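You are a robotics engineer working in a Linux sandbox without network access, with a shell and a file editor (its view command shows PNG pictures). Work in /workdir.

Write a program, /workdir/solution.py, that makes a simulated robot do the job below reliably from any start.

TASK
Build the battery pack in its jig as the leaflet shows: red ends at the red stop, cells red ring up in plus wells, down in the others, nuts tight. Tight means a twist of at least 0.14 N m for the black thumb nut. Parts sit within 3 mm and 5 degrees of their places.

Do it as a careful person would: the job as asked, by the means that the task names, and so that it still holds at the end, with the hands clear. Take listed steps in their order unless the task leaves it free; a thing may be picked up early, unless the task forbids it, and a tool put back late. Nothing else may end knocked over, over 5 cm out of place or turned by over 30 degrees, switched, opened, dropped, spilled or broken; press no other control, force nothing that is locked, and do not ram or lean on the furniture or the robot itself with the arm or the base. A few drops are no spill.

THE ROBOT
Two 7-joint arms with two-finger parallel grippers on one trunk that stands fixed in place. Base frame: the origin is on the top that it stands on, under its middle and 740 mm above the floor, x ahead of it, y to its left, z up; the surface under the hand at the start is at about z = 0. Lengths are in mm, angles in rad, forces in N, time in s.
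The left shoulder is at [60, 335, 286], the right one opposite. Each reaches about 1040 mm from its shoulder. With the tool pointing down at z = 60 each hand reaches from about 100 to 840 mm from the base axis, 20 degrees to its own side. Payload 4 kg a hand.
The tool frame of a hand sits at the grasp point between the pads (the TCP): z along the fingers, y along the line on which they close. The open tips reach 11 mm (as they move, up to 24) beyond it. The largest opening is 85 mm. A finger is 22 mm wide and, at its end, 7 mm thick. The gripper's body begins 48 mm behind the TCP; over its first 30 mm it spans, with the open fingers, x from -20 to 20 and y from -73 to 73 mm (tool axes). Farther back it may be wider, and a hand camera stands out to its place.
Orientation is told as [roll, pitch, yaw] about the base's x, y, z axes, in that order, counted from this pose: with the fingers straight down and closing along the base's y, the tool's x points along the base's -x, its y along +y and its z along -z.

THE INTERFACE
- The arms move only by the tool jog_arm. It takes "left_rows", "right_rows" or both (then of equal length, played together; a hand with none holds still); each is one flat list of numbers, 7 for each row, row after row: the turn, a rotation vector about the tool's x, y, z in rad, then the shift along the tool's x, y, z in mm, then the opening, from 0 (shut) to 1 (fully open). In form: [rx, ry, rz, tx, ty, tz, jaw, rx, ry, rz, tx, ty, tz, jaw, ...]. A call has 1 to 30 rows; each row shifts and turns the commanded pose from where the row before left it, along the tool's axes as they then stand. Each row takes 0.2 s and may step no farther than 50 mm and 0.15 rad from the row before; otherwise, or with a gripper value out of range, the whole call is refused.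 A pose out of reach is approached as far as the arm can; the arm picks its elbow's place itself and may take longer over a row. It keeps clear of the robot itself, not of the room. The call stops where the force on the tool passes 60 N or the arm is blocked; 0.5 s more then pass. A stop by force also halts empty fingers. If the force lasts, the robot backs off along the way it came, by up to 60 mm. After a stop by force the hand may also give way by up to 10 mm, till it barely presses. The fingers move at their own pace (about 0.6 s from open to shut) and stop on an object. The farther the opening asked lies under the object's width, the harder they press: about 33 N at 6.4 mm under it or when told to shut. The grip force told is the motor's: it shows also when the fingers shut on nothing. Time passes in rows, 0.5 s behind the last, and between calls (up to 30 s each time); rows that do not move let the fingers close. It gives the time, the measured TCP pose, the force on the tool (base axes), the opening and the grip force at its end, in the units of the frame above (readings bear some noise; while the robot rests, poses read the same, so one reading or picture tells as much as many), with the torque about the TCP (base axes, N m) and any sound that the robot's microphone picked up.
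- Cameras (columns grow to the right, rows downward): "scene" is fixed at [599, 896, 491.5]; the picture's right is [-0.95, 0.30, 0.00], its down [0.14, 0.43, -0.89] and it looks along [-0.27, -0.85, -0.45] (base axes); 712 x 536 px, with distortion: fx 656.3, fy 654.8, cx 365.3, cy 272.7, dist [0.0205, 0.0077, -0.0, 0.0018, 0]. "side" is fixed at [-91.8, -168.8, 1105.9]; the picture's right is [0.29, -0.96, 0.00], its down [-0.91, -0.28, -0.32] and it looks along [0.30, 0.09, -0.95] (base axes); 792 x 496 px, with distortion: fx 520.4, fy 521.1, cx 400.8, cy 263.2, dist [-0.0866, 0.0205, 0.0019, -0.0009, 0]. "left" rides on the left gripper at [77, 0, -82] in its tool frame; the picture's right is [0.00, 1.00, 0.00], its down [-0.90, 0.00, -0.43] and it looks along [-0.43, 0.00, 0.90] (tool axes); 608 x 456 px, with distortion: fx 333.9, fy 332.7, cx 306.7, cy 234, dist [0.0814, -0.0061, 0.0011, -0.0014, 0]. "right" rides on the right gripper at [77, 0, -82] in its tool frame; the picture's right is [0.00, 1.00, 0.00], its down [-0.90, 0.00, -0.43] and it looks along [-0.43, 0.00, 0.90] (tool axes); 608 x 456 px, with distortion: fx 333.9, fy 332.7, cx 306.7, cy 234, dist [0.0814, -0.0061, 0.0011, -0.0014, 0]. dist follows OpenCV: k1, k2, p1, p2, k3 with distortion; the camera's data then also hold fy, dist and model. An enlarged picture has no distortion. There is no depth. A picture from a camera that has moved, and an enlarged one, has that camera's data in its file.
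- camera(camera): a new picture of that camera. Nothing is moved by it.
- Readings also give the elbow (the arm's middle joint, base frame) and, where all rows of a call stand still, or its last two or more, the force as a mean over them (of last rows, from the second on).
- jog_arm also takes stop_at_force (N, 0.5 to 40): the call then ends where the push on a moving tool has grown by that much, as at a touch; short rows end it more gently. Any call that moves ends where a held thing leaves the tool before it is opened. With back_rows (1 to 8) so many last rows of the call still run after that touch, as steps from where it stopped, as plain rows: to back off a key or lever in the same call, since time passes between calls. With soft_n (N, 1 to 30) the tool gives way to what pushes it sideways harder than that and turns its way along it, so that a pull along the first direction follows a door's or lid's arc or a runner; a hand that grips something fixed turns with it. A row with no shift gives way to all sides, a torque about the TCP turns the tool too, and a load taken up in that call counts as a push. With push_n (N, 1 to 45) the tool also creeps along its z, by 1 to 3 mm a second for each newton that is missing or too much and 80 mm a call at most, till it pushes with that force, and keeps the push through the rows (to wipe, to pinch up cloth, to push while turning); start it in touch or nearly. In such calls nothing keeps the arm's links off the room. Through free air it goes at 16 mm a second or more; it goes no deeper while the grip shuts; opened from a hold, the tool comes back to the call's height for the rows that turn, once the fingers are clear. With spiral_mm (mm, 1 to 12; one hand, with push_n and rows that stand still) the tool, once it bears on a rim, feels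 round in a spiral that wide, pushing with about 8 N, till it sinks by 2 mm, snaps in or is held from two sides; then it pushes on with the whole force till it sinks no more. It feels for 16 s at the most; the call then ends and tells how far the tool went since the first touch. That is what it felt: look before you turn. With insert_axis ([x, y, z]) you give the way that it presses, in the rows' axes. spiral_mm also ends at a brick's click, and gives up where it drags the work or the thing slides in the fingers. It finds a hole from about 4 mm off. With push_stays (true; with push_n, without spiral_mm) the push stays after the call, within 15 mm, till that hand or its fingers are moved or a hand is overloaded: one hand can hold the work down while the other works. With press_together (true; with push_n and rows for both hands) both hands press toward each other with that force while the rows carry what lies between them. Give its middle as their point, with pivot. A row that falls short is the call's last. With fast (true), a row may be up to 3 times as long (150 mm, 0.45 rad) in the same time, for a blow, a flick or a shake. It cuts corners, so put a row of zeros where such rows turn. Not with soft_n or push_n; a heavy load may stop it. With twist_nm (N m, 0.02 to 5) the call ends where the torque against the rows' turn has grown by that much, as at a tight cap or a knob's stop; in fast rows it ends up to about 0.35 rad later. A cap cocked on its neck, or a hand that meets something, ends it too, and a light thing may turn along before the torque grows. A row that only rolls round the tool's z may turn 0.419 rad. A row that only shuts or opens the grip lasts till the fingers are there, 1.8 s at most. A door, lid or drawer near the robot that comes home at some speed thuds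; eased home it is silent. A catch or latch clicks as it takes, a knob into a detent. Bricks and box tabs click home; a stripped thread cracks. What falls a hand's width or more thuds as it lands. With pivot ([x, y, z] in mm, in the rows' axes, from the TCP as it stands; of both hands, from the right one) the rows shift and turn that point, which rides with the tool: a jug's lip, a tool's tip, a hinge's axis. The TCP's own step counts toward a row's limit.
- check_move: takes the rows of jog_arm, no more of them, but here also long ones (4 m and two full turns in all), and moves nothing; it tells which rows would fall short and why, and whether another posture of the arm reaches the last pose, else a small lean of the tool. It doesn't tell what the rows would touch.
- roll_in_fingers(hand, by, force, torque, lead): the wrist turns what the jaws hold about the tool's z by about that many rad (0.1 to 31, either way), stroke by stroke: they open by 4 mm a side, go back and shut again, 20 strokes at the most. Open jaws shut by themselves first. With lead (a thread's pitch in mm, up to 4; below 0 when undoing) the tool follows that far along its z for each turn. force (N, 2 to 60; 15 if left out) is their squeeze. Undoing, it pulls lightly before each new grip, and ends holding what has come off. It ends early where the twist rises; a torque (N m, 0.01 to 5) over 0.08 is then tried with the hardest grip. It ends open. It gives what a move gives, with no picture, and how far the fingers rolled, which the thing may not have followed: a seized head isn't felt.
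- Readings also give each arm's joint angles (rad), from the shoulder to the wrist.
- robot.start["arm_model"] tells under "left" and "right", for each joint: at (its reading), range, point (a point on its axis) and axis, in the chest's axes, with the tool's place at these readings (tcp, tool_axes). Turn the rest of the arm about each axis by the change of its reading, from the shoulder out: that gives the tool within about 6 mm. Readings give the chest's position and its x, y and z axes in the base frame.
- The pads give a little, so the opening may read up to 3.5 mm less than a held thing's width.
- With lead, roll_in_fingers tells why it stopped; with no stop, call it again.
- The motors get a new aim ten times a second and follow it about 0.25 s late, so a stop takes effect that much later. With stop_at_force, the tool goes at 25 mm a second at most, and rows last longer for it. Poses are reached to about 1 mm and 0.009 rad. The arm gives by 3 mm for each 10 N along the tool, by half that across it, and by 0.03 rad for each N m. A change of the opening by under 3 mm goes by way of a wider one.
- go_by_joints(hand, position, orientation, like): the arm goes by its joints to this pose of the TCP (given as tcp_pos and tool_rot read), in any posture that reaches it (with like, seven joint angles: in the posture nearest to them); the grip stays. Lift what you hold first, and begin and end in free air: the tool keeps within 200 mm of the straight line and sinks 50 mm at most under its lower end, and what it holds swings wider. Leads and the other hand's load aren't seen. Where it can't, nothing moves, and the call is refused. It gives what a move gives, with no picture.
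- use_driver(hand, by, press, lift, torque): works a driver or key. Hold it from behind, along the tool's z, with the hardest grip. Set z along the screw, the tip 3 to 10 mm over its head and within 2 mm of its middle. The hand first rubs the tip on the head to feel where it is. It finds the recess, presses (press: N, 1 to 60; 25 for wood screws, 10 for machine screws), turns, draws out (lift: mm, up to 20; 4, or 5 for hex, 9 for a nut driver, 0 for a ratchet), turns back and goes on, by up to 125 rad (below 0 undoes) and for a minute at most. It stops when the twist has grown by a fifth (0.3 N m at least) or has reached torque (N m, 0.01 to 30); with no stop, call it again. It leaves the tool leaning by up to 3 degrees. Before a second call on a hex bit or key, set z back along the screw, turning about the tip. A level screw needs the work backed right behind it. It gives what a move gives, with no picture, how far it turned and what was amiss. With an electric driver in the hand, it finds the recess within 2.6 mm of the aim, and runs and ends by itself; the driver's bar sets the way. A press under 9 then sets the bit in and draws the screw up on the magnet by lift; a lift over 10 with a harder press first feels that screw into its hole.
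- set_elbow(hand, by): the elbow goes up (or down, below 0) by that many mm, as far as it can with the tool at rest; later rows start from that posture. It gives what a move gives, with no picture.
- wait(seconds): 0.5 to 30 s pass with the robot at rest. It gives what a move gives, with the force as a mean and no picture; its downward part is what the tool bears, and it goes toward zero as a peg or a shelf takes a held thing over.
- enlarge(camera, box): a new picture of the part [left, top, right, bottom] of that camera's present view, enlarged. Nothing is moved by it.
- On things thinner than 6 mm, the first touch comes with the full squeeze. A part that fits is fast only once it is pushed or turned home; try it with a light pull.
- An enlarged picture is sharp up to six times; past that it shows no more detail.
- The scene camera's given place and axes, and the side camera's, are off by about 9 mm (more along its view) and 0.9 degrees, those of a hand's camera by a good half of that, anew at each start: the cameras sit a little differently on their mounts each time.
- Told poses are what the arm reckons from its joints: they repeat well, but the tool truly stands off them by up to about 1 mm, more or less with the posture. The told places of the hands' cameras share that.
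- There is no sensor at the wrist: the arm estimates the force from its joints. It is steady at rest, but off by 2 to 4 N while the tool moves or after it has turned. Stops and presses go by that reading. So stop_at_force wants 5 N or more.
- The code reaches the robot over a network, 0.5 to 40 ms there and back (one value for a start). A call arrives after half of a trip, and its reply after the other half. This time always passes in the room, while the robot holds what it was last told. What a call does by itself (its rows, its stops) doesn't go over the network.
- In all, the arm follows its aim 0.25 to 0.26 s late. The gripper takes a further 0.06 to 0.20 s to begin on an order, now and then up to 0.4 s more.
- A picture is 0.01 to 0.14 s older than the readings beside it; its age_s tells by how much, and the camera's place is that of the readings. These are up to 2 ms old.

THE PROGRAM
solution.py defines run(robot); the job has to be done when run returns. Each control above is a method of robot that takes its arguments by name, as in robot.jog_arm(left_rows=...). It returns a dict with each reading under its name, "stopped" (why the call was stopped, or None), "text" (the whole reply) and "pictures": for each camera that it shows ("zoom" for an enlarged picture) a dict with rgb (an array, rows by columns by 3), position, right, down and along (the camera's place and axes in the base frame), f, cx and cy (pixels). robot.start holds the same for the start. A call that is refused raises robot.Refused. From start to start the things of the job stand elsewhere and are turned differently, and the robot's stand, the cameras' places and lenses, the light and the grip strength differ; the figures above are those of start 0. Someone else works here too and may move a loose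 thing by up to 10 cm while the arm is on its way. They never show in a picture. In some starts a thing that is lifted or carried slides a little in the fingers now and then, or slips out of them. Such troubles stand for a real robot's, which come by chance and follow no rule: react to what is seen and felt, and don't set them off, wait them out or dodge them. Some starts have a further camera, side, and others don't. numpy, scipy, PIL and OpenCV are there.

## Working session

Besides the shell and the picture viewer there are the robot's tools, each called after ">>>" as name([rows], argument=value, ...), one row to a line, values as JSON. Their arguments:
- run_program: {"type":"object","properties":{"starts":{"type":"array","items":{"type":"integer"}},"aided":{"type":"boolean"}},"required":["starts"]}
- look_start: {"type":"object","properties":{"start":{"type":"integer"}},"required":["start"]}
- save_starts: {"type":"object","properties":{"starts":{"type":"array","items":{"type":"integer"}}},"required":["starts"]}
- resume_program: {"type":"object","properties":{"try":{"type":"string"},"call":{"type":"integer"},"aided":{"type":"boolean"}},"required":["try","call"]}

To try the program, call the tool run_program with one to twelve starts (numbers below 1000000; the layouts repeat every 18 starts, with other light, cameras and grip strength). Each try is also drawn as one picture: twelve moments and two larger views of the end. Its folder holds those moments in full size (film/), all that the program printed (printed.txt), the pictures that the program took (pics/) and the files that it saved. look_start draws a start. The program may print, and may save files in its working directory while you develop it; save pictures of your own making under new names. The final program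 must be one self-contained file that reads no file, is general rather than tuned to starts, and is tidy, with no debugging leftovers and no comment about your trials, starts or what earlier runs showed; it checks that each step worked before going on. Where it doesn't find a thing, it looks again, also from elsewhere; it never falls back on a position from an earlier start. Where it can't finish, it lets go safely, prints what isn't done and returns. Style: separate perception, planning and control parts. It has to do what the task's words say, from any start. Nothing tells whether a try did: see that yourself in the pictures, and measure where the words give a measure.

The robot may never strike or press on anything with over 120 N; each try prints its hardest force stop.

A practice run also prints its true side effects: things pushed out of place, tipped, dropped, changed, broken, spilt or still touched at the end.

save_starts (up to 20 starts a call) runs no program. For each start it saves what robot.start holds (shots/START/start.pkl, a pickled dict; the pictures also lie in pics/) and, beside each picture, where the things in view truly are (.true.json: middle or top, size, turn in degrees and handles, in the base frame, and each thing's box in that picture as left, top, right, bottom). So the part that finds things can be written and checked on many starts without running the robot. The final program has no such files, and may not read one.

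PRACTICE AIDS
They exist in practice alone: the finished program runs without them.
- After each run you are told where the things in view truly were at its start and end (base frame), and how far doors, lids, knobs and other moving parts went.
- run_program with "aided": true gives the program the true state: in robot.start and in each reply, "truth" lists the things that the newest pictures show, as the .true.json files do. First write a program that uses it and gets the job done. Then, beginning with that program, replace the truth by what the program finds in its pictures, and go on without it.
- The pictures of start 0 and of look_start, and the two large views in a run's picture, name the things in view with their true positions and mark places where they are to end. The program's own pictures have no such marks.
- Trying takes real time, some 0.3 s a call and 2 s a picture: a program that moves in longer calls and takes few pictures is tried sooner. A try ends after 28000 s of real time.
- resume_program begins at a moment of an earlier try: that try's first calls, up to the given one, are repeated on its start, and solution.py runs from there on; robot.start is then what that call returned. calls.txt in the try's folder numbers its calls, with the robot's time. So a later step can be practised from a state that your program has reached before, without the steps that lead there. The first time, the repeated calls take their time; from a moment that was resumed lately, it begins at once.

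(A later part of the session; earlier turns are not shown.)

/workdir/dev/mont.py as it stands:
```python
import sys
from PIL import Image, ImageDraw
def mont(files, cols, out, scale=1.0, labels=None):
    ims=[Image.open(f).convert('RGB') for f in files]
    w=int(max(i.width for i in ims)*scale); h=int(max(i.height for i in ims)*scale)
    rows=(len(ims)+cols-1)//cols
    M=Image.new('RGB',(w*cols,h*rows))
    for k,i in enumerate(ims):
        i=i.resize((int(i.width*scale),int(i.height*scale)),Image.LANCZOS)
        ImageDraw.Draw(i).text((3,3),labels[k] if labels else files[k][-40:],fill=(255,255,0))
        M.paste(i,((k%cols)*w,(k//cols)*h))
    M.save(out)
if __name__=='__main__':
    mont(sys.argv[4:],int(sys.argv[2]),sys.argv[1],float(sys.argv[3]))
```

View /workdir/tmp/m1.png

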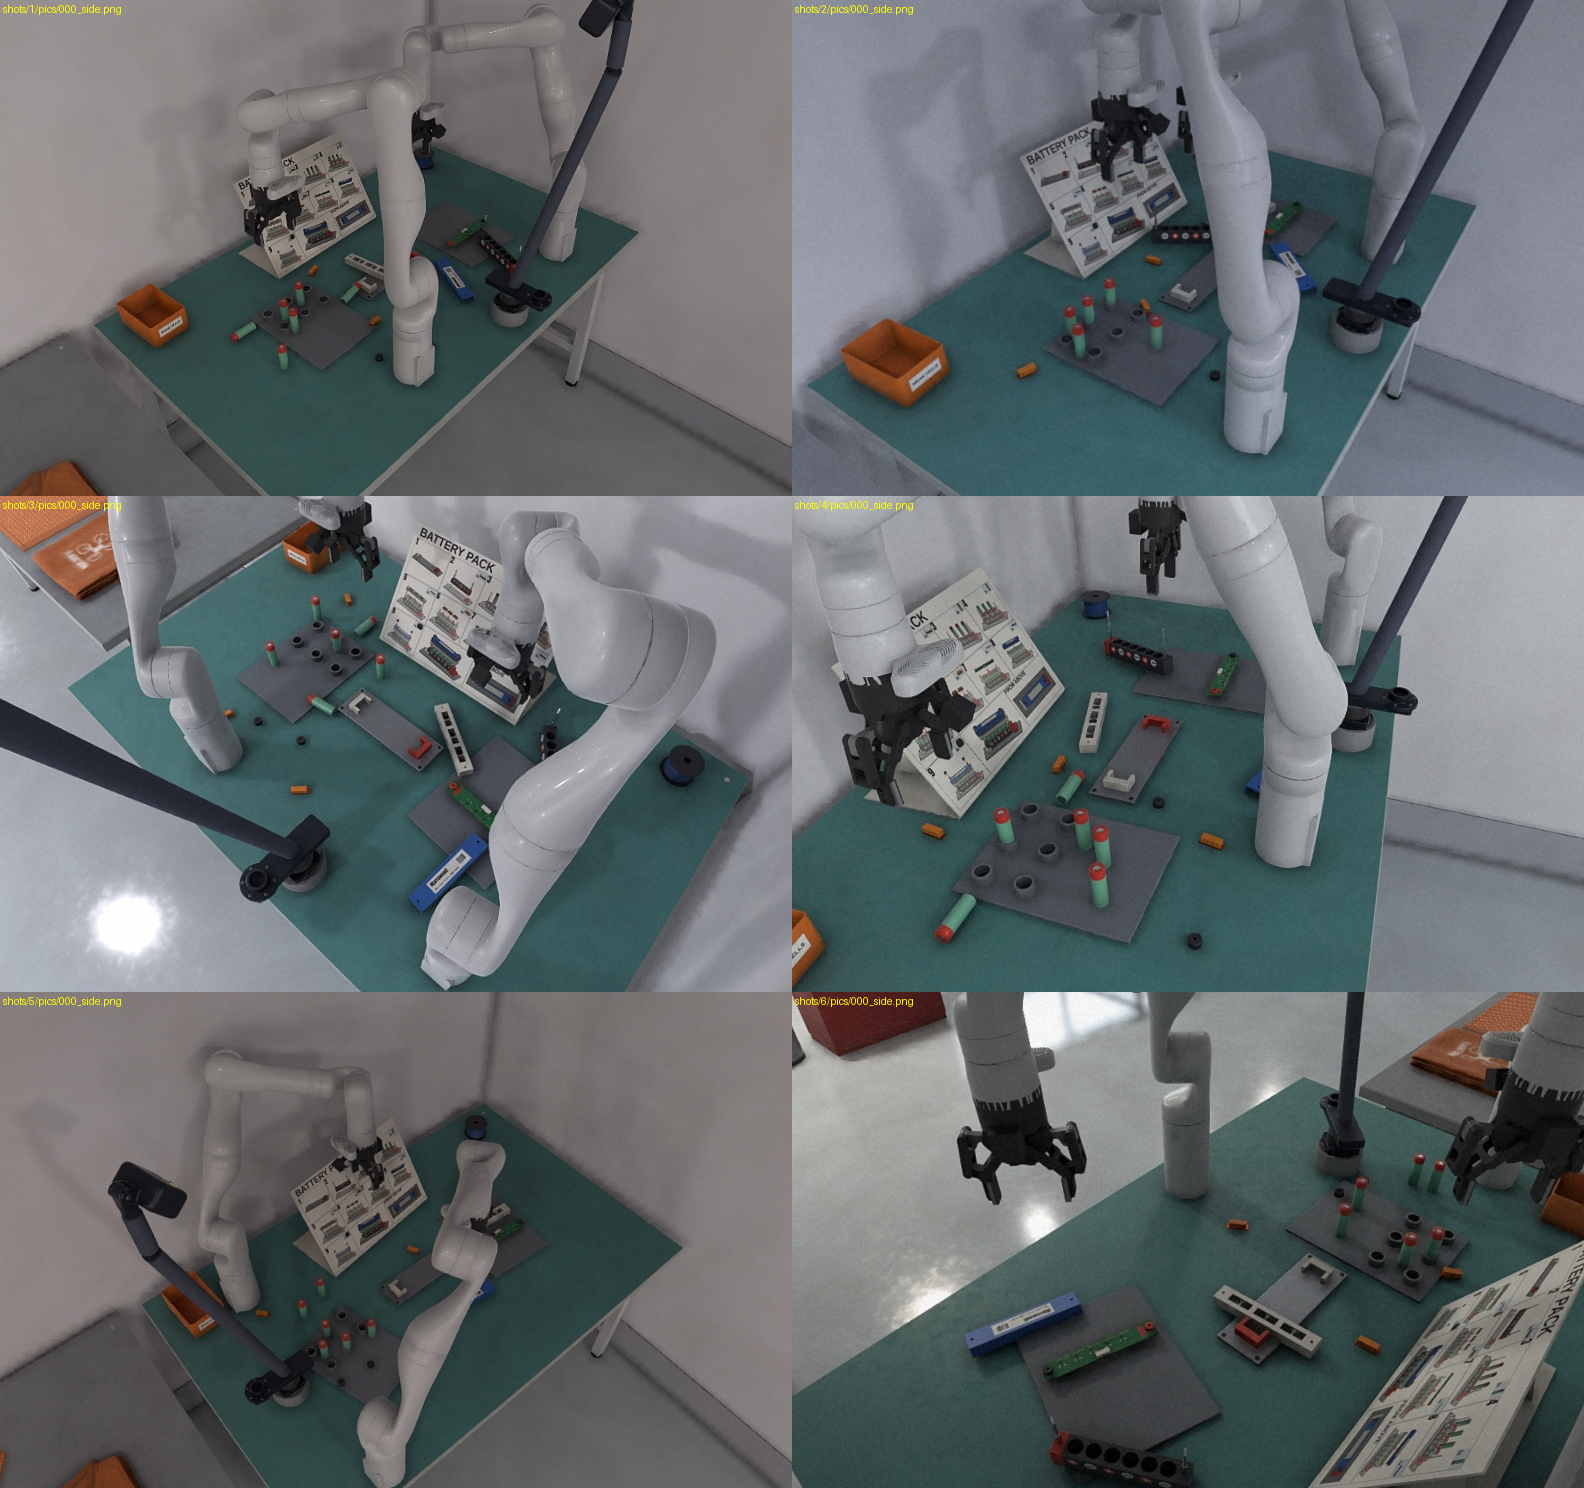

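View /workdir/tmp/m2.png

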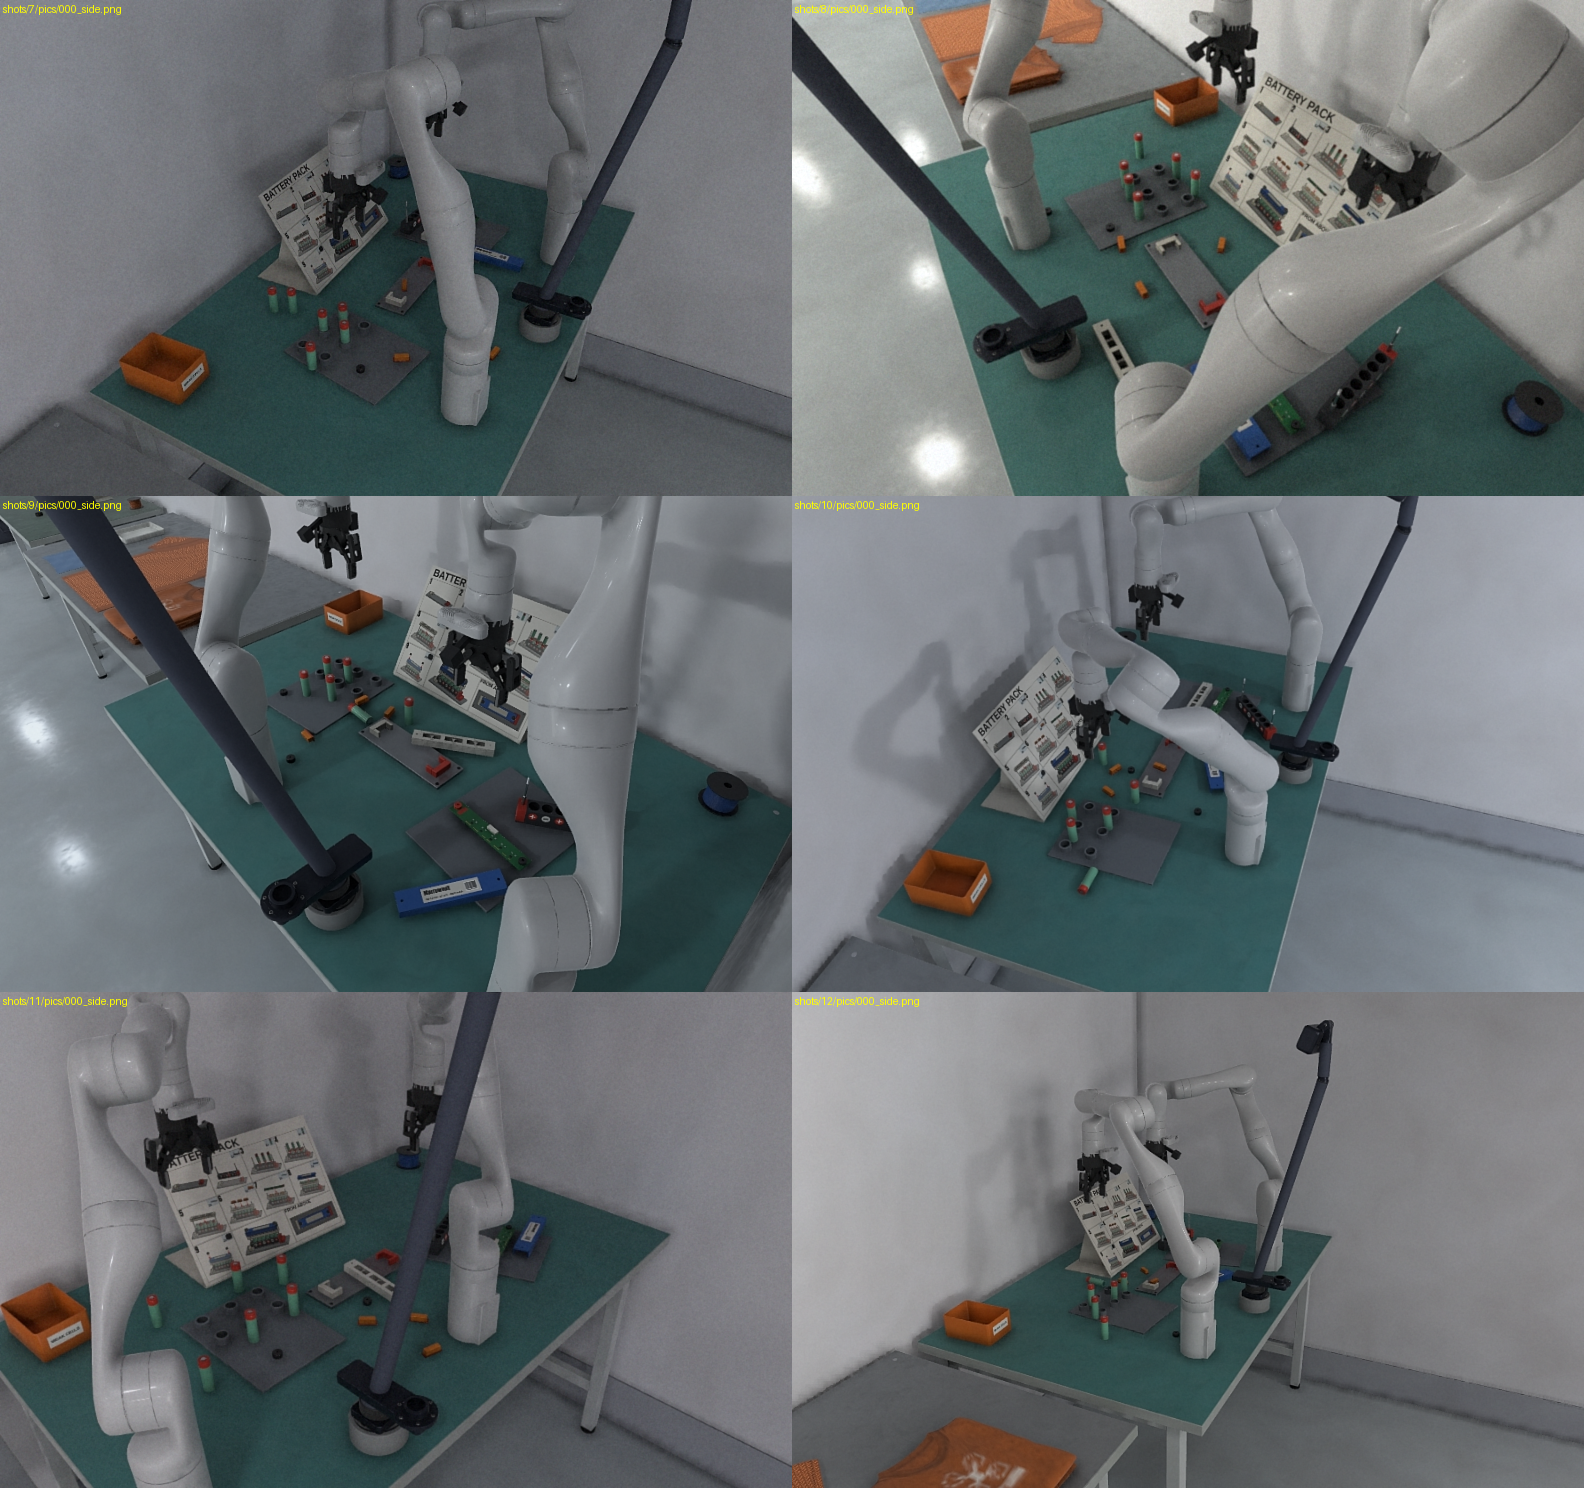

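View /workdir/tmp/m3.png

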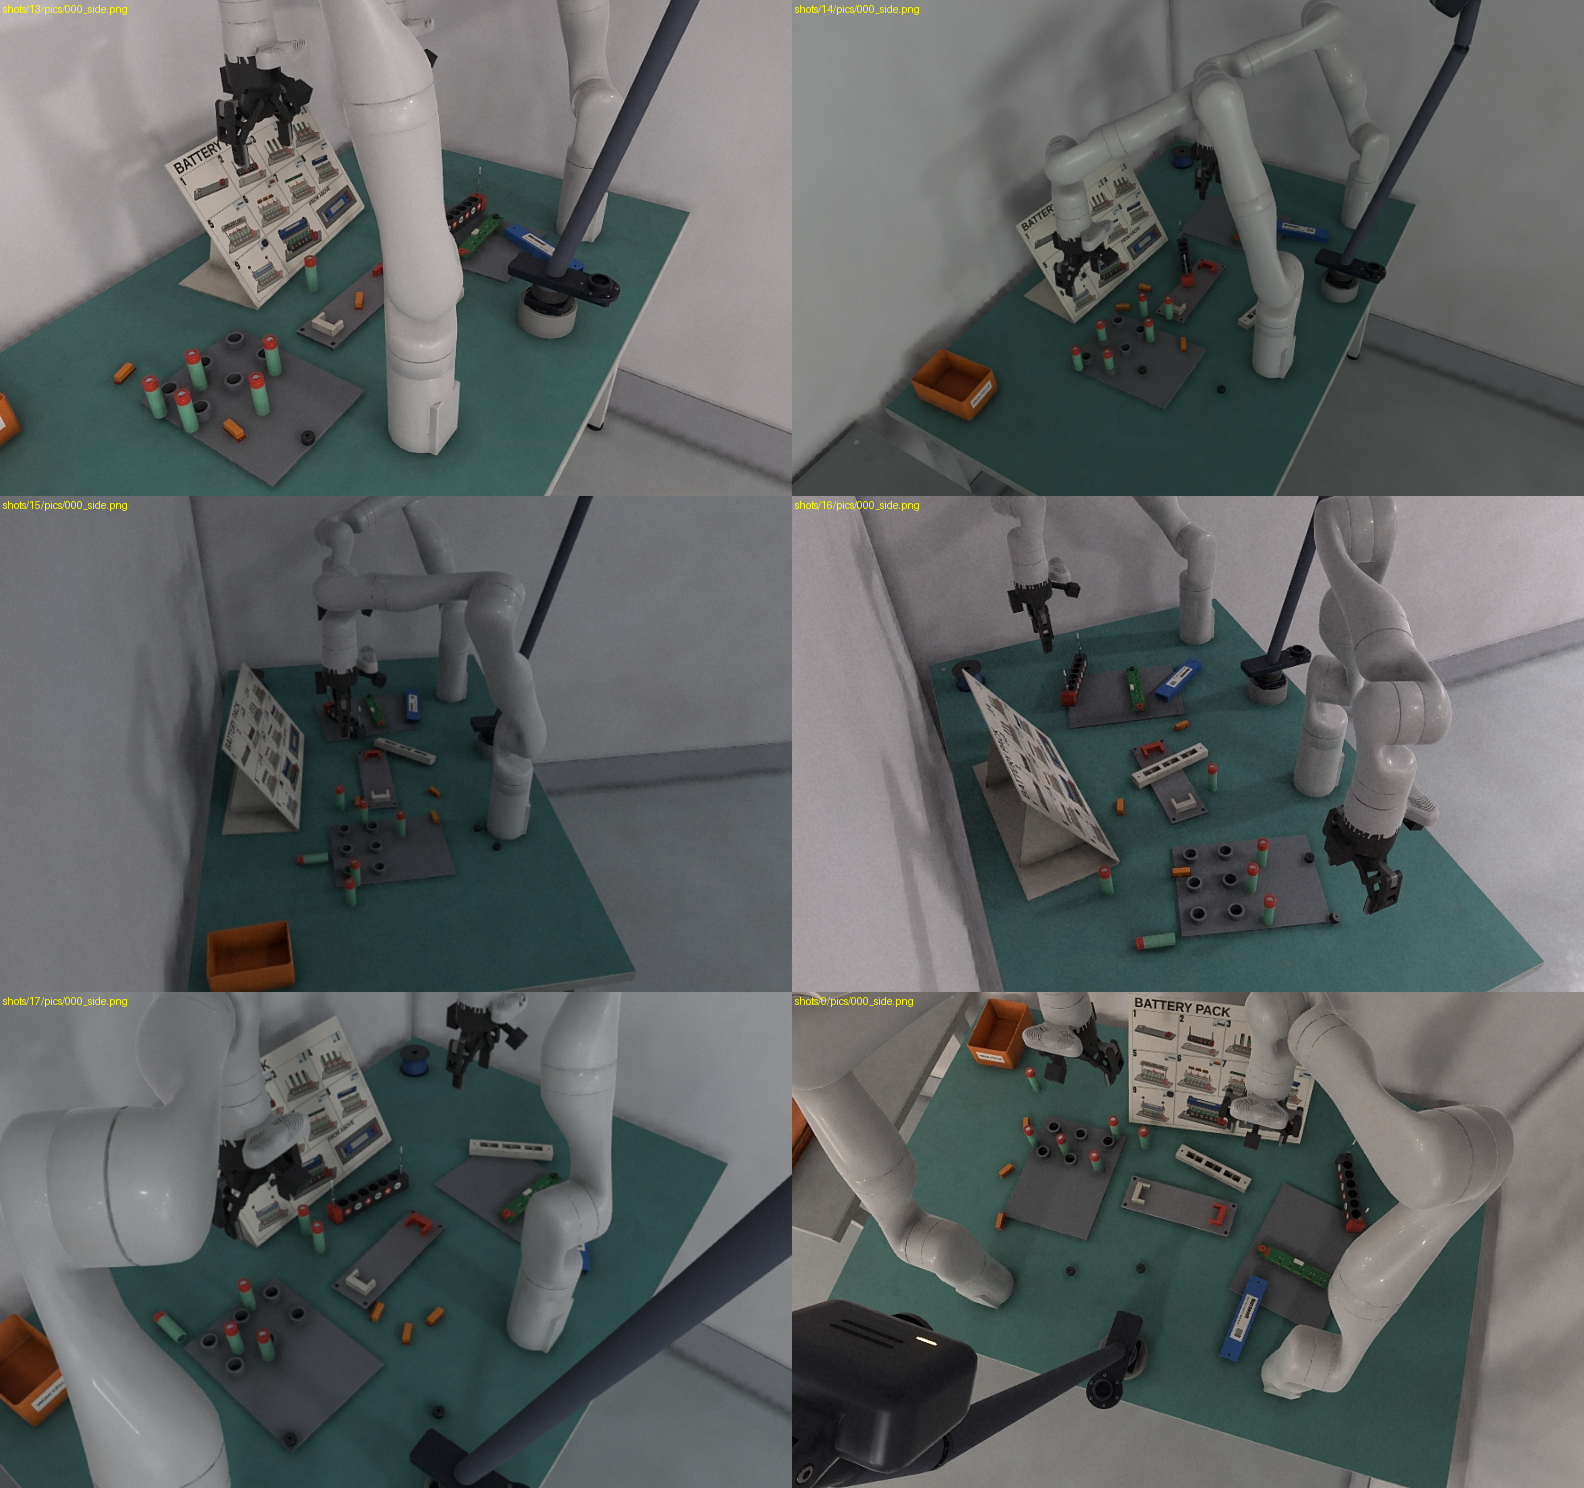

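```bash
cd /workdir; cat > dev/base.py <<'E'
import math, pickle, time, os
import numpy as np
import cv2
from scipy.spatial.transform import Rotation as Rot
R0=np.diag([-1.,1,-1])
def rpy(r,p,y): return Rot.from_euler('xyz',[r,p,y]).as_matrix()@R0
class Arm:
    def __init__(s,robot,side):
        s.robot=robot; s.side=side; s.read(robot.start); s.p=s.mp.copy(); s.R=s.mR.copy(); s.jaw=1.0
    def read(s,r):
        s.last=r
        s.mp=np.array(r[s.side+'_tcp_pos'],float); s.mR=rpy(*r[s.side+'_tool_rot'])
    def rows(s,p,R,jaw,step=40,rstep=.14):
        rv=Rot.from_matrix(s.R.T@R).as_rotvec()
        n=max(1,int(math.ceil(max(np.linalg.norm(p-s.p)/step,np.linalg.norm(rv)/rstep))))
        out=[];Rc=s.R
        for k in range(n):
            out.append(list(rv/n)+list(Rc.T@((p-s.p)/n))+[jaw]); Rc=Rc@Rot.from_rotvec(rv/n).as_matrix()
        return out
    def go(s,p=None,R=None,jaw=None,step=40,rstep=.14,**kw):
        p=s.p if p is None else np.array(p,float); R=s.R if R is None else R; jaw=s.jaw if jaw is None else jaw
        rows=s.rows(p,R,jaw,step,rstep)
        for i in range(0,len(rows),30):
            r=s.robot.jog_arm(**{s.side+'_rows':[float(x) for row in rows[i:i+30] for x in row]},**kw)
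            s.read(r)
            if r['stopped']: break
        s.p,s.R,s.jaw=p,R,jaw
        if r['stopped']: s.p,s.R=s.mp.copy(),s.mR.copy()
        return r
    def cam_to(s,pos,R):
        return s.go(np.array(pos,float)-R@np.array([77,0,-82.]),R)
def save(p,name,rot=False):
    im=p['rgb'][:,:,::-1]
    cv2.imwrite(name+'.png',im[::-1,::-1] if rot else im)
    pickle.dump(p,open(name+'.pkl','wb'))
E
cat dev/base.py > solution.py; cat >> solution.py <<'E'
def run(robot):
    print(os.getcwd(), os.path.exists('/workdir/dev'), dir(robot))
    L=Arm(robot,'left'); Rr=Arm(robot,'right')
    t=time.time()
    r=L.go([400,400,340]); print(r['text'], r.keys(), list(r['pictures']), time.time()-t)
    R=rpy(0,-0.75,0.157)
    r=Rr.cam_to([330,-70,390],R); print(r['text'],list(r['pictures']))
    t=time.time()
    r=robot.camera(camera='right'); print(r['text'],r.keys(),list(r['pictures']),time.time()-t); save(r['pictures']['right'],'leaf',True)
    R=rpy(0,-0.3,0.157)
    r=Rr.cam_to([360,-66,360],R)
    r=robot.camera(camera='right');save(r['pictures']['right'],'leaf2',True)
    k=0
    for x0 in (90,195,300,405):
        for y0 in (0,95,190):
            t=time.time()
            r=robot.enlarge(camera='right',box=[x0-10,y0,x0+130,y0+105]); save(r['pictures']['zoom'],f'z{k}',True); k+=1
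    print(r['text'],{a:(b.shape if a=='rgb' else b) for a,b in r['pictures']['zoom'].items()},time.time()-t)
E
```

```text
(no output)
```

>>> run_program(starts=[0])

```text
start 0: the program ran to its end; ended at 7 s after 17 calls; force stops 0; side effects: none; picture: runs/002_start0/film.png
truly, at the start (base frame, mm): cell case middle [502.0, -379.0, 58.0], turned -161.0 degrees; white cell frame middle [473.0, -58.0, 9.0], turned 77.0 degrees; green balance board middle [291.0, -301.0, 23.0], turned 78.0 degrees; blue pack cover middle [148.0, -220.0, 14.0], turned 174.0 degrees; red-ringed cell middle [415.0, 370.0, 41.0], turned -109.0 degrees; red-ringed cell middle [415.0, 289.0, 41.0], turned 49.0 degrees; red-ringed cell middle [395.0, 200.0, 41.0], turned -90.0 degrees; red-ringed cell middle [570.0, 433.0, 35.0], turned -140.0 degrees; red-ringed cell middle [489.0, 116.0, 35.0], turned 41.0 degrees; red-ringed cell middle [494.0, 190.0, 41.0], turned 39.0 degrees; orange cell link middle [205.0, 372.0, 10.0], turned 6.0 degrees; orange cell link middle [329.0, 411.0, 7.0], turned -28.0 degrees; orange cell link middle [459.0, 414.0, 7.0], turned -158.0 degrees; black thumb nut middle [140.0, 175.0, 6.0], turned -28.0 degrees; black thumb nut middle [192.0, 28.0, 6.0], turned 50.0 degrees; leaflet middle [665.0, -18.0, 133.0], turned -81.0 degrees
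truly, at the end (base frame, mm): cell case middle [502.0, -379.0, 58.0], turned -161.0 degrees; white cell frame middle [473.0, -58.0, 9.0], turned 77.0 degrees; green balance board middle [291.0, -301.0, 23.0], turned 78.0 degrees; blue pack cover middle [148.0, -220.0, 14.0], turned 174.0 degrees; red-ringed cell middle [415.0, 370.0, 41.0], turned -109.0 degrees; red-ringed cell middle [415.0, 289.0, 41.0], turned 49.0 degrees; red-ringed cell middle [395.0, 200.0, 41.0], turned -90.0 degrees; red-ringed cell middle [570.0, 433.0, 35.0], turned -140.0 degrees; red-ringed cell middle [489.0, 116.0, 35.0], turned 41.0 degrees; red-ringed cell middle [494.0, 190.0, 41.0], turned 39.0 degrees; orange cell link middle [205.0, 372.0, 10.0], turned 6.0 degrees; orange cell link middle [329.0, 411.0, 7.0], turned -28.0 degrees; orange cell link middle [459.0, 414.0, 7.0], turned -158.0 degrees; black thumb nut middle [140.0, 175.0, 6.0], turned -28.0 degrees; black thumb nut middle [192.0, 28.0, 6.0], turned 50.0 degrees; leaflet middle [665.0, -18.0, 133.0], turned -81.0 degrees
'__repr__', '__setattr__', '__sizeof__', '__static_attributes__', '__str__', '__subclasshook__', '__weakref__', '_answer', '_n', 'start']
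clock: 2.6
left_tcp_pos: [400.2, 400.6, 340.4]
left_tool_rot: [-0.003, -0.002, -0.002]
left_force: [-0.4, 0.3, 0.9]
left_moment: [-0.05, 0.12, -0.01]
left_gripper_width: 85.2
left_gripper_force: 0.0
left_joint angles: [-1.199, 0.271, -1.251, 1.632, 0.257, 1.428, 3.063]
left_elbow: [89.9, 432.9, 692.9]
right_tcp_pos: [437.3, -142.4, 268.3]
right_tool_rot: [0.0, 0.0, 0.0]
right_force: [0.5, -1.4, 0.4]
right_moment: [0.22, 0.11, -0.04]
right_gripper_width: 85.2
right_gripper_force: 0.0
right_joint angles: [0.005, 0.375, -0.637, 1.604, 0.232, 1.239, 2.457]
right_elbow: [210.9, -336.0, 678.9]
left joints allow a turn about the tool's z of: [0.873, -6.283]
chest position: [0.0, -0.2, 285.8]
chest axes: [[1.0, 0.0, 0.0], [0.0, 1.0, 0.0], [0.0, 0.0, 1.0]] dict_keys(['stopped', 'text', 'clock', 'left_tcp_pos', 'left_tool_rot', 'left_force', 'left_moment', 'left_gripper_width', 'left_gripper_force', 'left_joint angles', 'left_elbow', 'right_tcp_pos', 'right_tool_rot', 'right_force', 'right_moment', 'right_gripper_width', 'right_gripper_force', 'right_joint angles', 'right_elbow', "left joints allow a turn about the tool's z of", 'chest position', 'chest axes', 'pictures']) [] 1.2933552265167236
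clock: 5.1
left_tcp_pos: [400.4, 400.2, 340.3]
left_tool_rot: [0.0, 0.0, -0.001]
left_force: [-0.1, 0.7, 0.8]
left_moment: [-0.1, 0.11, -0.04]
left_gripper_width: 85.2
left_gripper_force: 0.0
left_joint angles: [-1.19, 0.272, -1.248, 1.63, 0.26, 1.429, 3.06]
left_elbow: [90.8, 432.8, 692.9]
right_tcp_pos: [441.0, -53.4, 381.9]
right_tool_rot: [-0.002, -0.745, 0.156]
right_force: [5.1, 0.9, 1.0]
right_moment: [-0.13, 0.52, -0.06]
right_gripper_width: 85.2
right_gripper_force: 0.1
right_joint angles: [0.25, 0.028, -0.71, 1.864, 0.744, 0.836, 1.948]
right_elbow: [68.9, -335.1, 706.9]
right joints allow a turn about the tool's z of: [4.887, -1.047]
chest position: [0.0, -0.2, 285.8]
chest axes: [[1.0, 0.0, 0.0], [0.0, 1.0, 0.0], [0.0, 0.0, 1.0]] []
taken dict_keys(['stopped', 'text', 'taken', 'pictures']) ['right'] 1.206242322921753
4.34 times; it has an f, cx and cy of its own {'position': array([360.9, -66.1, 360.3]), 'right': array([-0.1579,  0.9875,  0.001 ]), 'down': array([0.7279, 0.1158, 0.6759]), 'along': array([ 0.6674,  0.1074, -0.737 ]), 'f': 1449.8, 'cx': -366.7, 'cy': 190.5, 'age_s': 0.016, 'rgb': (454, 608, 3)} 0.4665546417236328
```

```bash
cd /workdir; ls -R runs/002_start0 | head -80; head -c 600 runs/002_start0/printed.txt; cat runs/002_start0/calls.txt; ls
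```

```text
runs/002_start0:
calls.txt
film
film.png
leaf.pkl
leaf.png
leaf2.pkl
leaf2.png
pics
printed.txt
solution.py
z0.pkl
z0.png
z1.pkl
z1.png
z10.pkl
z10.png
z11.pkl
z11.png
z2.pkl
z2.png
z3.pkl
z3.png
z4.pkl
z4.png
z5.pkl
z5.png
z6.pkl
z6.png
z7.pkl
z7.png
z8.pkl
z8.png
z9.pkl
z9.png

runs/002_start0/film:
00_0s.png
01_0s.png
02_0s.png
03_5s.png
04_5s.png
05_5s.png
06_5s.png
07_5s.png
08_5s.png
09_7s.png
10_7s.png
11_7s.png

runs/002_start0/pics:
000_left.json
000_left.png
000_right.json
000_right.png
000_scene.json
000_scene.png
000_side.json
000_side.png
004_right.json
004_right.png
006_right.json
006_right.png
007_zoom.json
007_zoom.png
008_zoom.json
008_zoom.png
009_zoom.json
009_zoom.png
010_zoom.json
010_zoom.png
011_zoom.json
011_zoom.png
012_zoom.json
012_zoom.png
013_zoom.json
013_zoom.png
014_zoom.json
014_zoom.png
015_zoom.json
/workdir/runs/002_start0 True ['Refused', '__class__', '__delattr__', '__dict__', '__dir__', '__doc__', '__eq__', '__firstlineno__', '__format__', '__ge__', '__getattr__', '__getattribute__', '__getstate__', '__gt__', '__hash__', '__init__', '__init_subclass__', '__le__', '__lt__', '__module__', '__ne__', '__new__', '__reduce__', '__reduce_ex__', '__repr__', '__setattr__', '__sizeof__', '__static_attributes__', '__str__', '__subclasshook__', '__weakref__', '_answer', '_n', 'start']
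clock: 2.6
left_tcp_pos: [400.2, 400.6, 340.4]
left_tool_rot: [-0.003, -0.002, -0.002]
left_force: [-0.4, 0.3, 0.1 2.6 s jog_arm
2 5.1 s jog_arm
3 5.1 s camera
4 6.4 s jog_arm
5 6.4 s camera
6 6.4 s enlarge
7 6.4 s enlarge
8 6.5 s enlarge
9 6.5 s enlarge
10 6.5 s enlarge
11 6.5 s enlarge
12 6.6 s enlarge
13 6.6 s enlarge
14 6.6 s enlarge
15 6.7 s enlarge
16 6.7 s enlarge
17 6.7 s enlarge
dev
pics
runs
shots
solution.py
start0
tmp
```

View /workdir/runs/002_start0/leaf2.png

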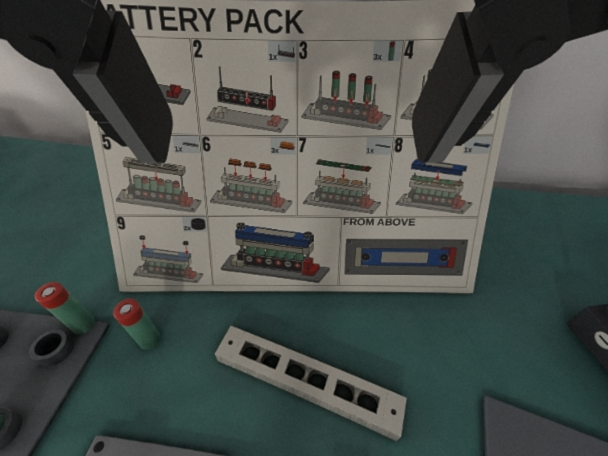

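```bash
cd /workdir/runs/002_start0; python3 ../../dev/mont.py ../../tmp/m1.png 3 1 z{11,8,5,10,7,4,9,6,3}.png
```

```text
(no output)
```

View /workdir/tmp/m1.png

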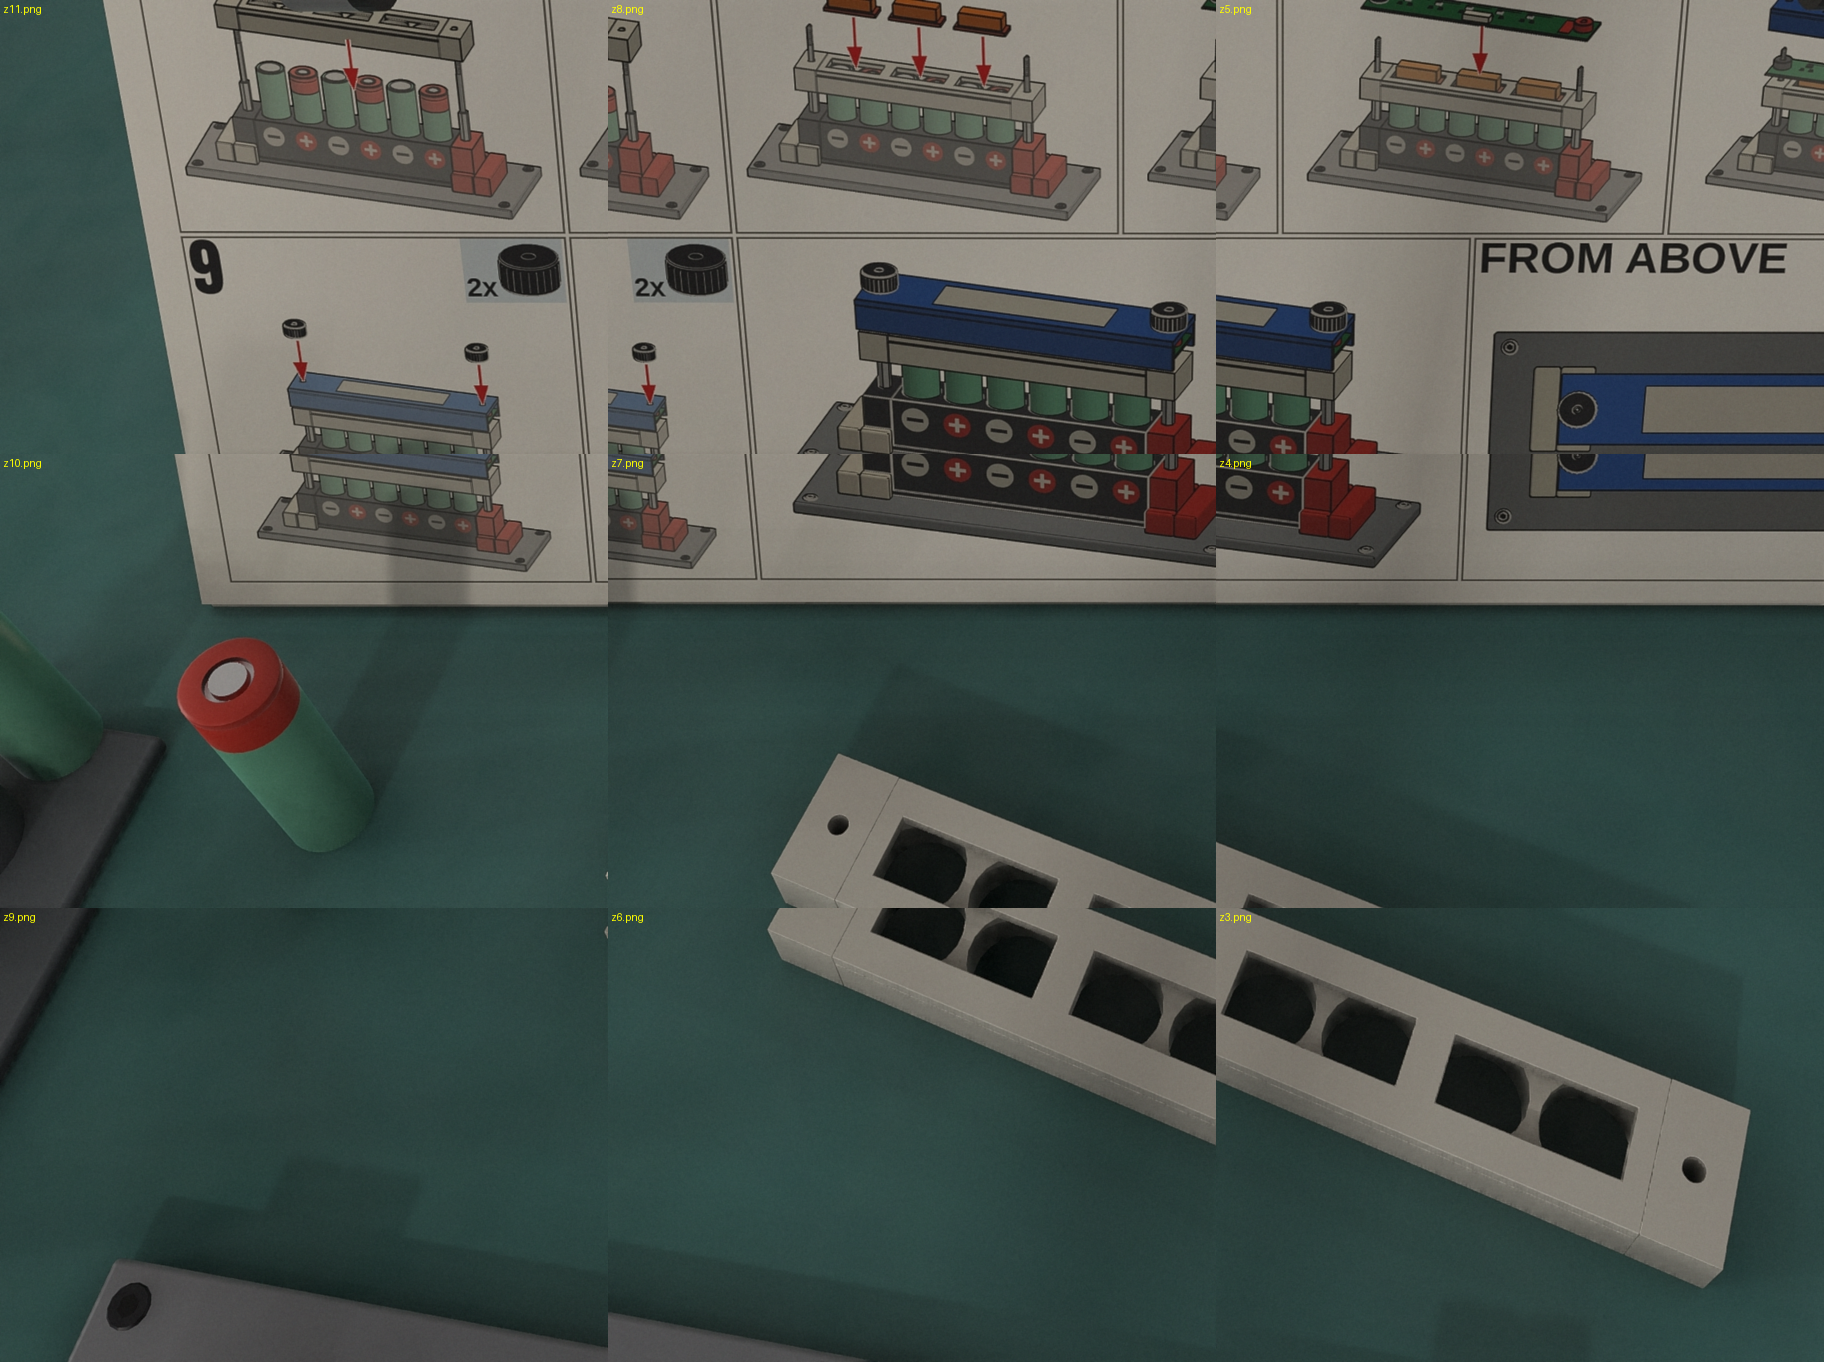

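```bash
cd /workdir; cat >> dev/base.py <<'E'
def proj(p,X):
    d=np.asarray(X,float)-p['position']; z=d@p['along']; x=d@p['right']/z; y=d@p['down']/z
    if 'dist' in p:
        k1,k2,p1,p2,k3=p['dist']; r2=x*x+y*y; g=1+k1*r2+k2*r2*r2
        x,y=x*g+2*p1*x*y+p2*(r2+2*x*x), y*g+p1*(r2+2*y*y)+2*p2*x*y
    return np.stack([p['f']*x+p['cx'],p.get('fy',p['f'])*y+p['cy']],-1)
def campic(arm):
    R=arm.mR
    return dict(position=arm.mp+R@[77,0,-82.],right=R@[0,1,0.],down=R@[-.9022,0,-.4313],along=R@[-.4313,0,.9022],f=333.9,cx=306.7,cy=234.)
def zoom(arm,X,width,name,rot=True):
    p=campic(arm); u,v=proj(p,X); d=(np.array(X)-p['position'])@p['along']; w=max(101,width*p['f']/d)/2; h=w*.75
    u=min(max(u,w),608-w); v=min(max(v,h),456-h)
    r=arm.robot.enlarge(camera=arm.side,box=[int(u-w),int(v-h),int(u+w),int(v+h)]); save(r['pictures']['zoom'],name,rot); return r
def view(arm,X,dist,yaw,off,pitch=0.):
    """camera sees X at angle off (rad from the vertical, away from the camera), tool pitched by pitch"""
    R=rpy(0,pitch,yaw); d=np.array([math.sin(off)*math.cos(yaw),math.sin(off)*math.sin(yaw),-math.cos(off)])
    r=arm.cam_to(np.array(X)-d*dist,R)
    if r['stopped']: print(r['text'])
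    arm.read(arm.robot.wait(seconds=0.5))
E
cat dev/base.py > solution.py; cat >> solution.py <<'E'
def run(robot):
    L=Arm(robot,'left'); R=Arm(robot,'right')
    L.go([400,400,340])
    view(R,[690,-15,175],330,0.157,0.95,-0.75)
    r=robot.camera(camera='right');save(r['pictures']['right'],'leaf',True)
    c=np.array([665,-18,133.]); ey=np.array([-0.156,0.988,0]); up=np.array([0.58,0.09,0.81])
    for k,a in enumerate([150,50,-50,-150]):
        zoom(R,c+ey*a+up*75,125,f'a{k}')
        zoom(R,c+ey*a-up*15,125,f'b{k}')
    R.go([400,-200,300],rpy(0,0,0))
    # case
    X=[502,-379,40]
    for k,(yaw,off,pitch) in enumerate([(0.33-1.57,0.0,0),(0.33-1.57,0.9,-0.6),(0.33,0.3,0)]):
        view(R,X,300,yaw,off,pitch); zoom(R,X,260,f'case{k}')
        for j,s in enumerate([-1,1]):
            zoom(R,np.array(X)+s*np.array([.946,.326,0])*75+[0,0,25],140,f'case{k}_{j}')
    R.go([400,-200,300],rpy(0,0,0))
    X=[291,-301,23]
    for k,(yaw,off,pitch) in enumerate([(-.2,0.0,0),(-.2,0.6,-0.3)]):
        view(R,X,230,yaw,off,pitch); zoom(R,X,220,f'board{k}')
        for j,s in enumerate([-1,1]):
            zoom(R,np.array(X)+s*np.array([.208,.978,0])*65,90,f'board{k}_{j}')
    X=[148,-220,14]
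    for k,(yaw,off,pitch) in enumerate([(1.47,0.0,0),(1.47,-0.25,0.2)]):
        view(R,X,260,yaw,off,pitch); zoom(R,X,220,f'cover{k}')
    R.go([400,-200,300],rpy(0,0,0))
    X=[355,-25,10]
    for k,(yaw,off,pitch) in enumerate([(0,0.0,0),(0,0.5,-0.2)]):
        view(R,X,260,yaw,off,pitch); zoom(R,X,300,f'jig{k}')
        for j,s in enumerate([-1,1]):
            zoom(R,np.array(X)+s*np.array([0,1,0])*90,110,f'jig{k}_{j}')
    X=[473,-58,15]
    view(R,X,230,-.22,0,0); zoom(R,X,220,'frame0'); zoom(R,np.array(X)+[.22*60,.97*60,0],90,'frame1')
    R.go([400,-200,300],rpy(0,0,0))
    X=[329,411,7]
    for k,(yaw,off,pitch) in enumerate([(0,0.0,0),(1.08,0.9,-0.6),(-.49,0.9,-0.6)]):
        view(L,X,200,yaw,off,pitch); zoom(L,X,60,f'link{k}')
    L.go([400,300,300],rpy(0,0,0))
    X=[192,28,6]
    for k,(yaw,off,pitch) in enumerate([(-1,0.0,0),(-1.3,0.7,-0.4)]):
        view(L,X,200,yaw,off,pitch); zoom(L,X,50,f'nut{k}')
E
```

```text
(no output)
```

>>> run_program(starts=[0])

```text
start 0: the program ran to its end; ended at 64 s after 77 calls; force stops 0; side effects: bp pack leaflet is still touched; picture: runs/003_start0/film.png
truly, at the start (base frame, mm): cell case middle [502.0, -379.0, 58.0], turned -161.0 degrees; white cell frame middle [473.0, -58.0, 9.0], turned 77.0 degrees; green balance board middle [291.0, -301.0, 23.0], turned 78.0 degrees; blue pack cover middle [148.0, -220.0, 14.0], turned 174.0 degrees; red-ringed cell middle [415.0, 370.0, 41.0], turned -109.0 degrees; red-ringed cell middle [415.0, 289.0, 41.0], turned 49.0 degrees; red-ringed cell middle [395.0, 200.0, 41.0], turned -90.0 degrees; red-ringed cell middle [570.0, 433.0, 35.0], turned -140.0 degrees; red-ringed cell middle [489.0, 116.0, 35.0], turned 41.0 degrees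; red-ringed cell middle [494.0, 190.0, 41.0], turned 39.0 degrees; orange cell link middle [205.0, 372.0, 10.0], turned 6.0 degrees; orange cell link middle [329.0, 411.0, 7.0], turned -28.0 degrees; orange cell link middle [459.0, 414.0, 7.0], turned -158.0 degrees; black thumb nut middle [140.0, 175.0, 6.0], turned -28.0 degrees; black thumb nut middle [192.0, 28.0, 6.0], turned 50.0 degrees; leaflet middle [665.0, -18.0, 133.0], turned -81.0 degrees
truly, at the end (base frame, mm): cell case middle [502.0, -379.0, 58.0], turned -161.0 degrees; white cell frame middle [447.0, -65.0, 9.0], turned 99.0 degrees; green balance board middle [291.0, -301.0, 23.0], turned 78.0 degrees; blue pack cover middle [148.0, -220.0, 14.0], turned 174.0 degrees; red-ringed cell middle [415.0, 370.0, 41.0], turned -109.0 degrees; red-ringed cell middle [415.0, 289.0, 41.0], turned 49.0 degrees; red-ringed cell middle [395.0, 200.0, 41.0], turned -90.0 degrees; red-ringed cell middle [570.0, 433.0, 35.0], turned -140.0 degrees; red-ringed cell middle [414.0, 88.0, 35.0], turned 23.0 degrees; red-ringed cell middle [494.0, 190.0, 41.0], turned 39.0 degrees; orange cell link middle [205.0, 372.0, 10.0], turned 6.0 degrees; orange cell link middle [329.0, 411.0, 7.0], turned -28.0 degrees; orange cell link middle [459.0, 414.0, 7.0], turned -158.0 degrees; black thumb nut middle [140.0, 175.0, 6.0], turned -28.0 degrees; black thumb nut middle [192.0, 28.0, 6.0], turned 50.0 degrees; leaflet middle [581.0, -46.0, 133.0], turned -69.0 degrees
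```

View /workdir/runs/003_start0/film.png

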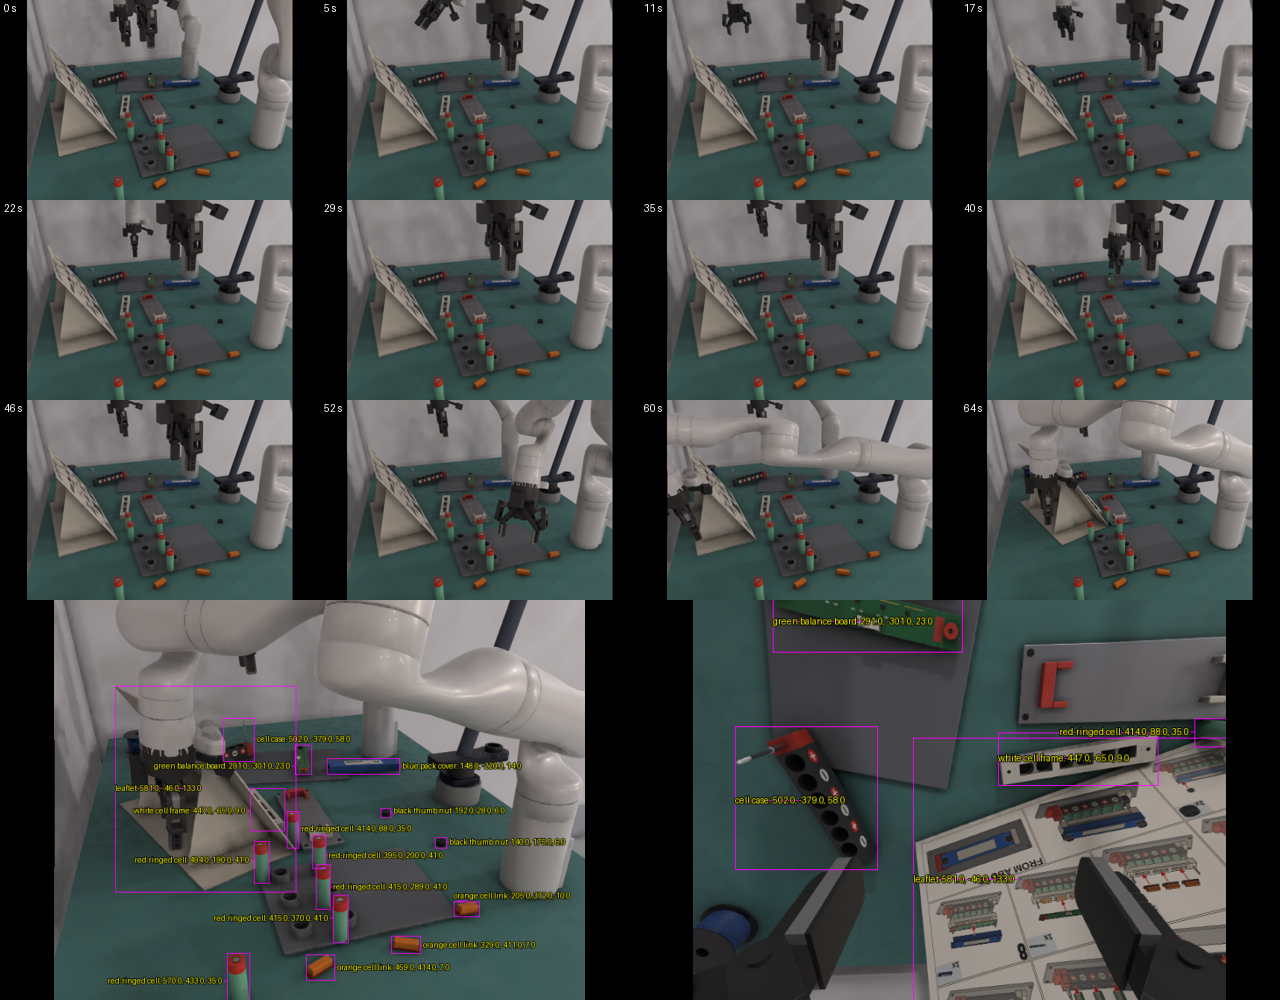

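```bash
cd /workdir/runs/003_start0; cat printed.txt; python3 ../../dev/mont.py ../../tmp/m1.png 4 0.8 a?.png b?.png;  python3 ../../dev/mont.py ../../tmp/m2.png 3 1 case*.png
```

```text
(no output)
```

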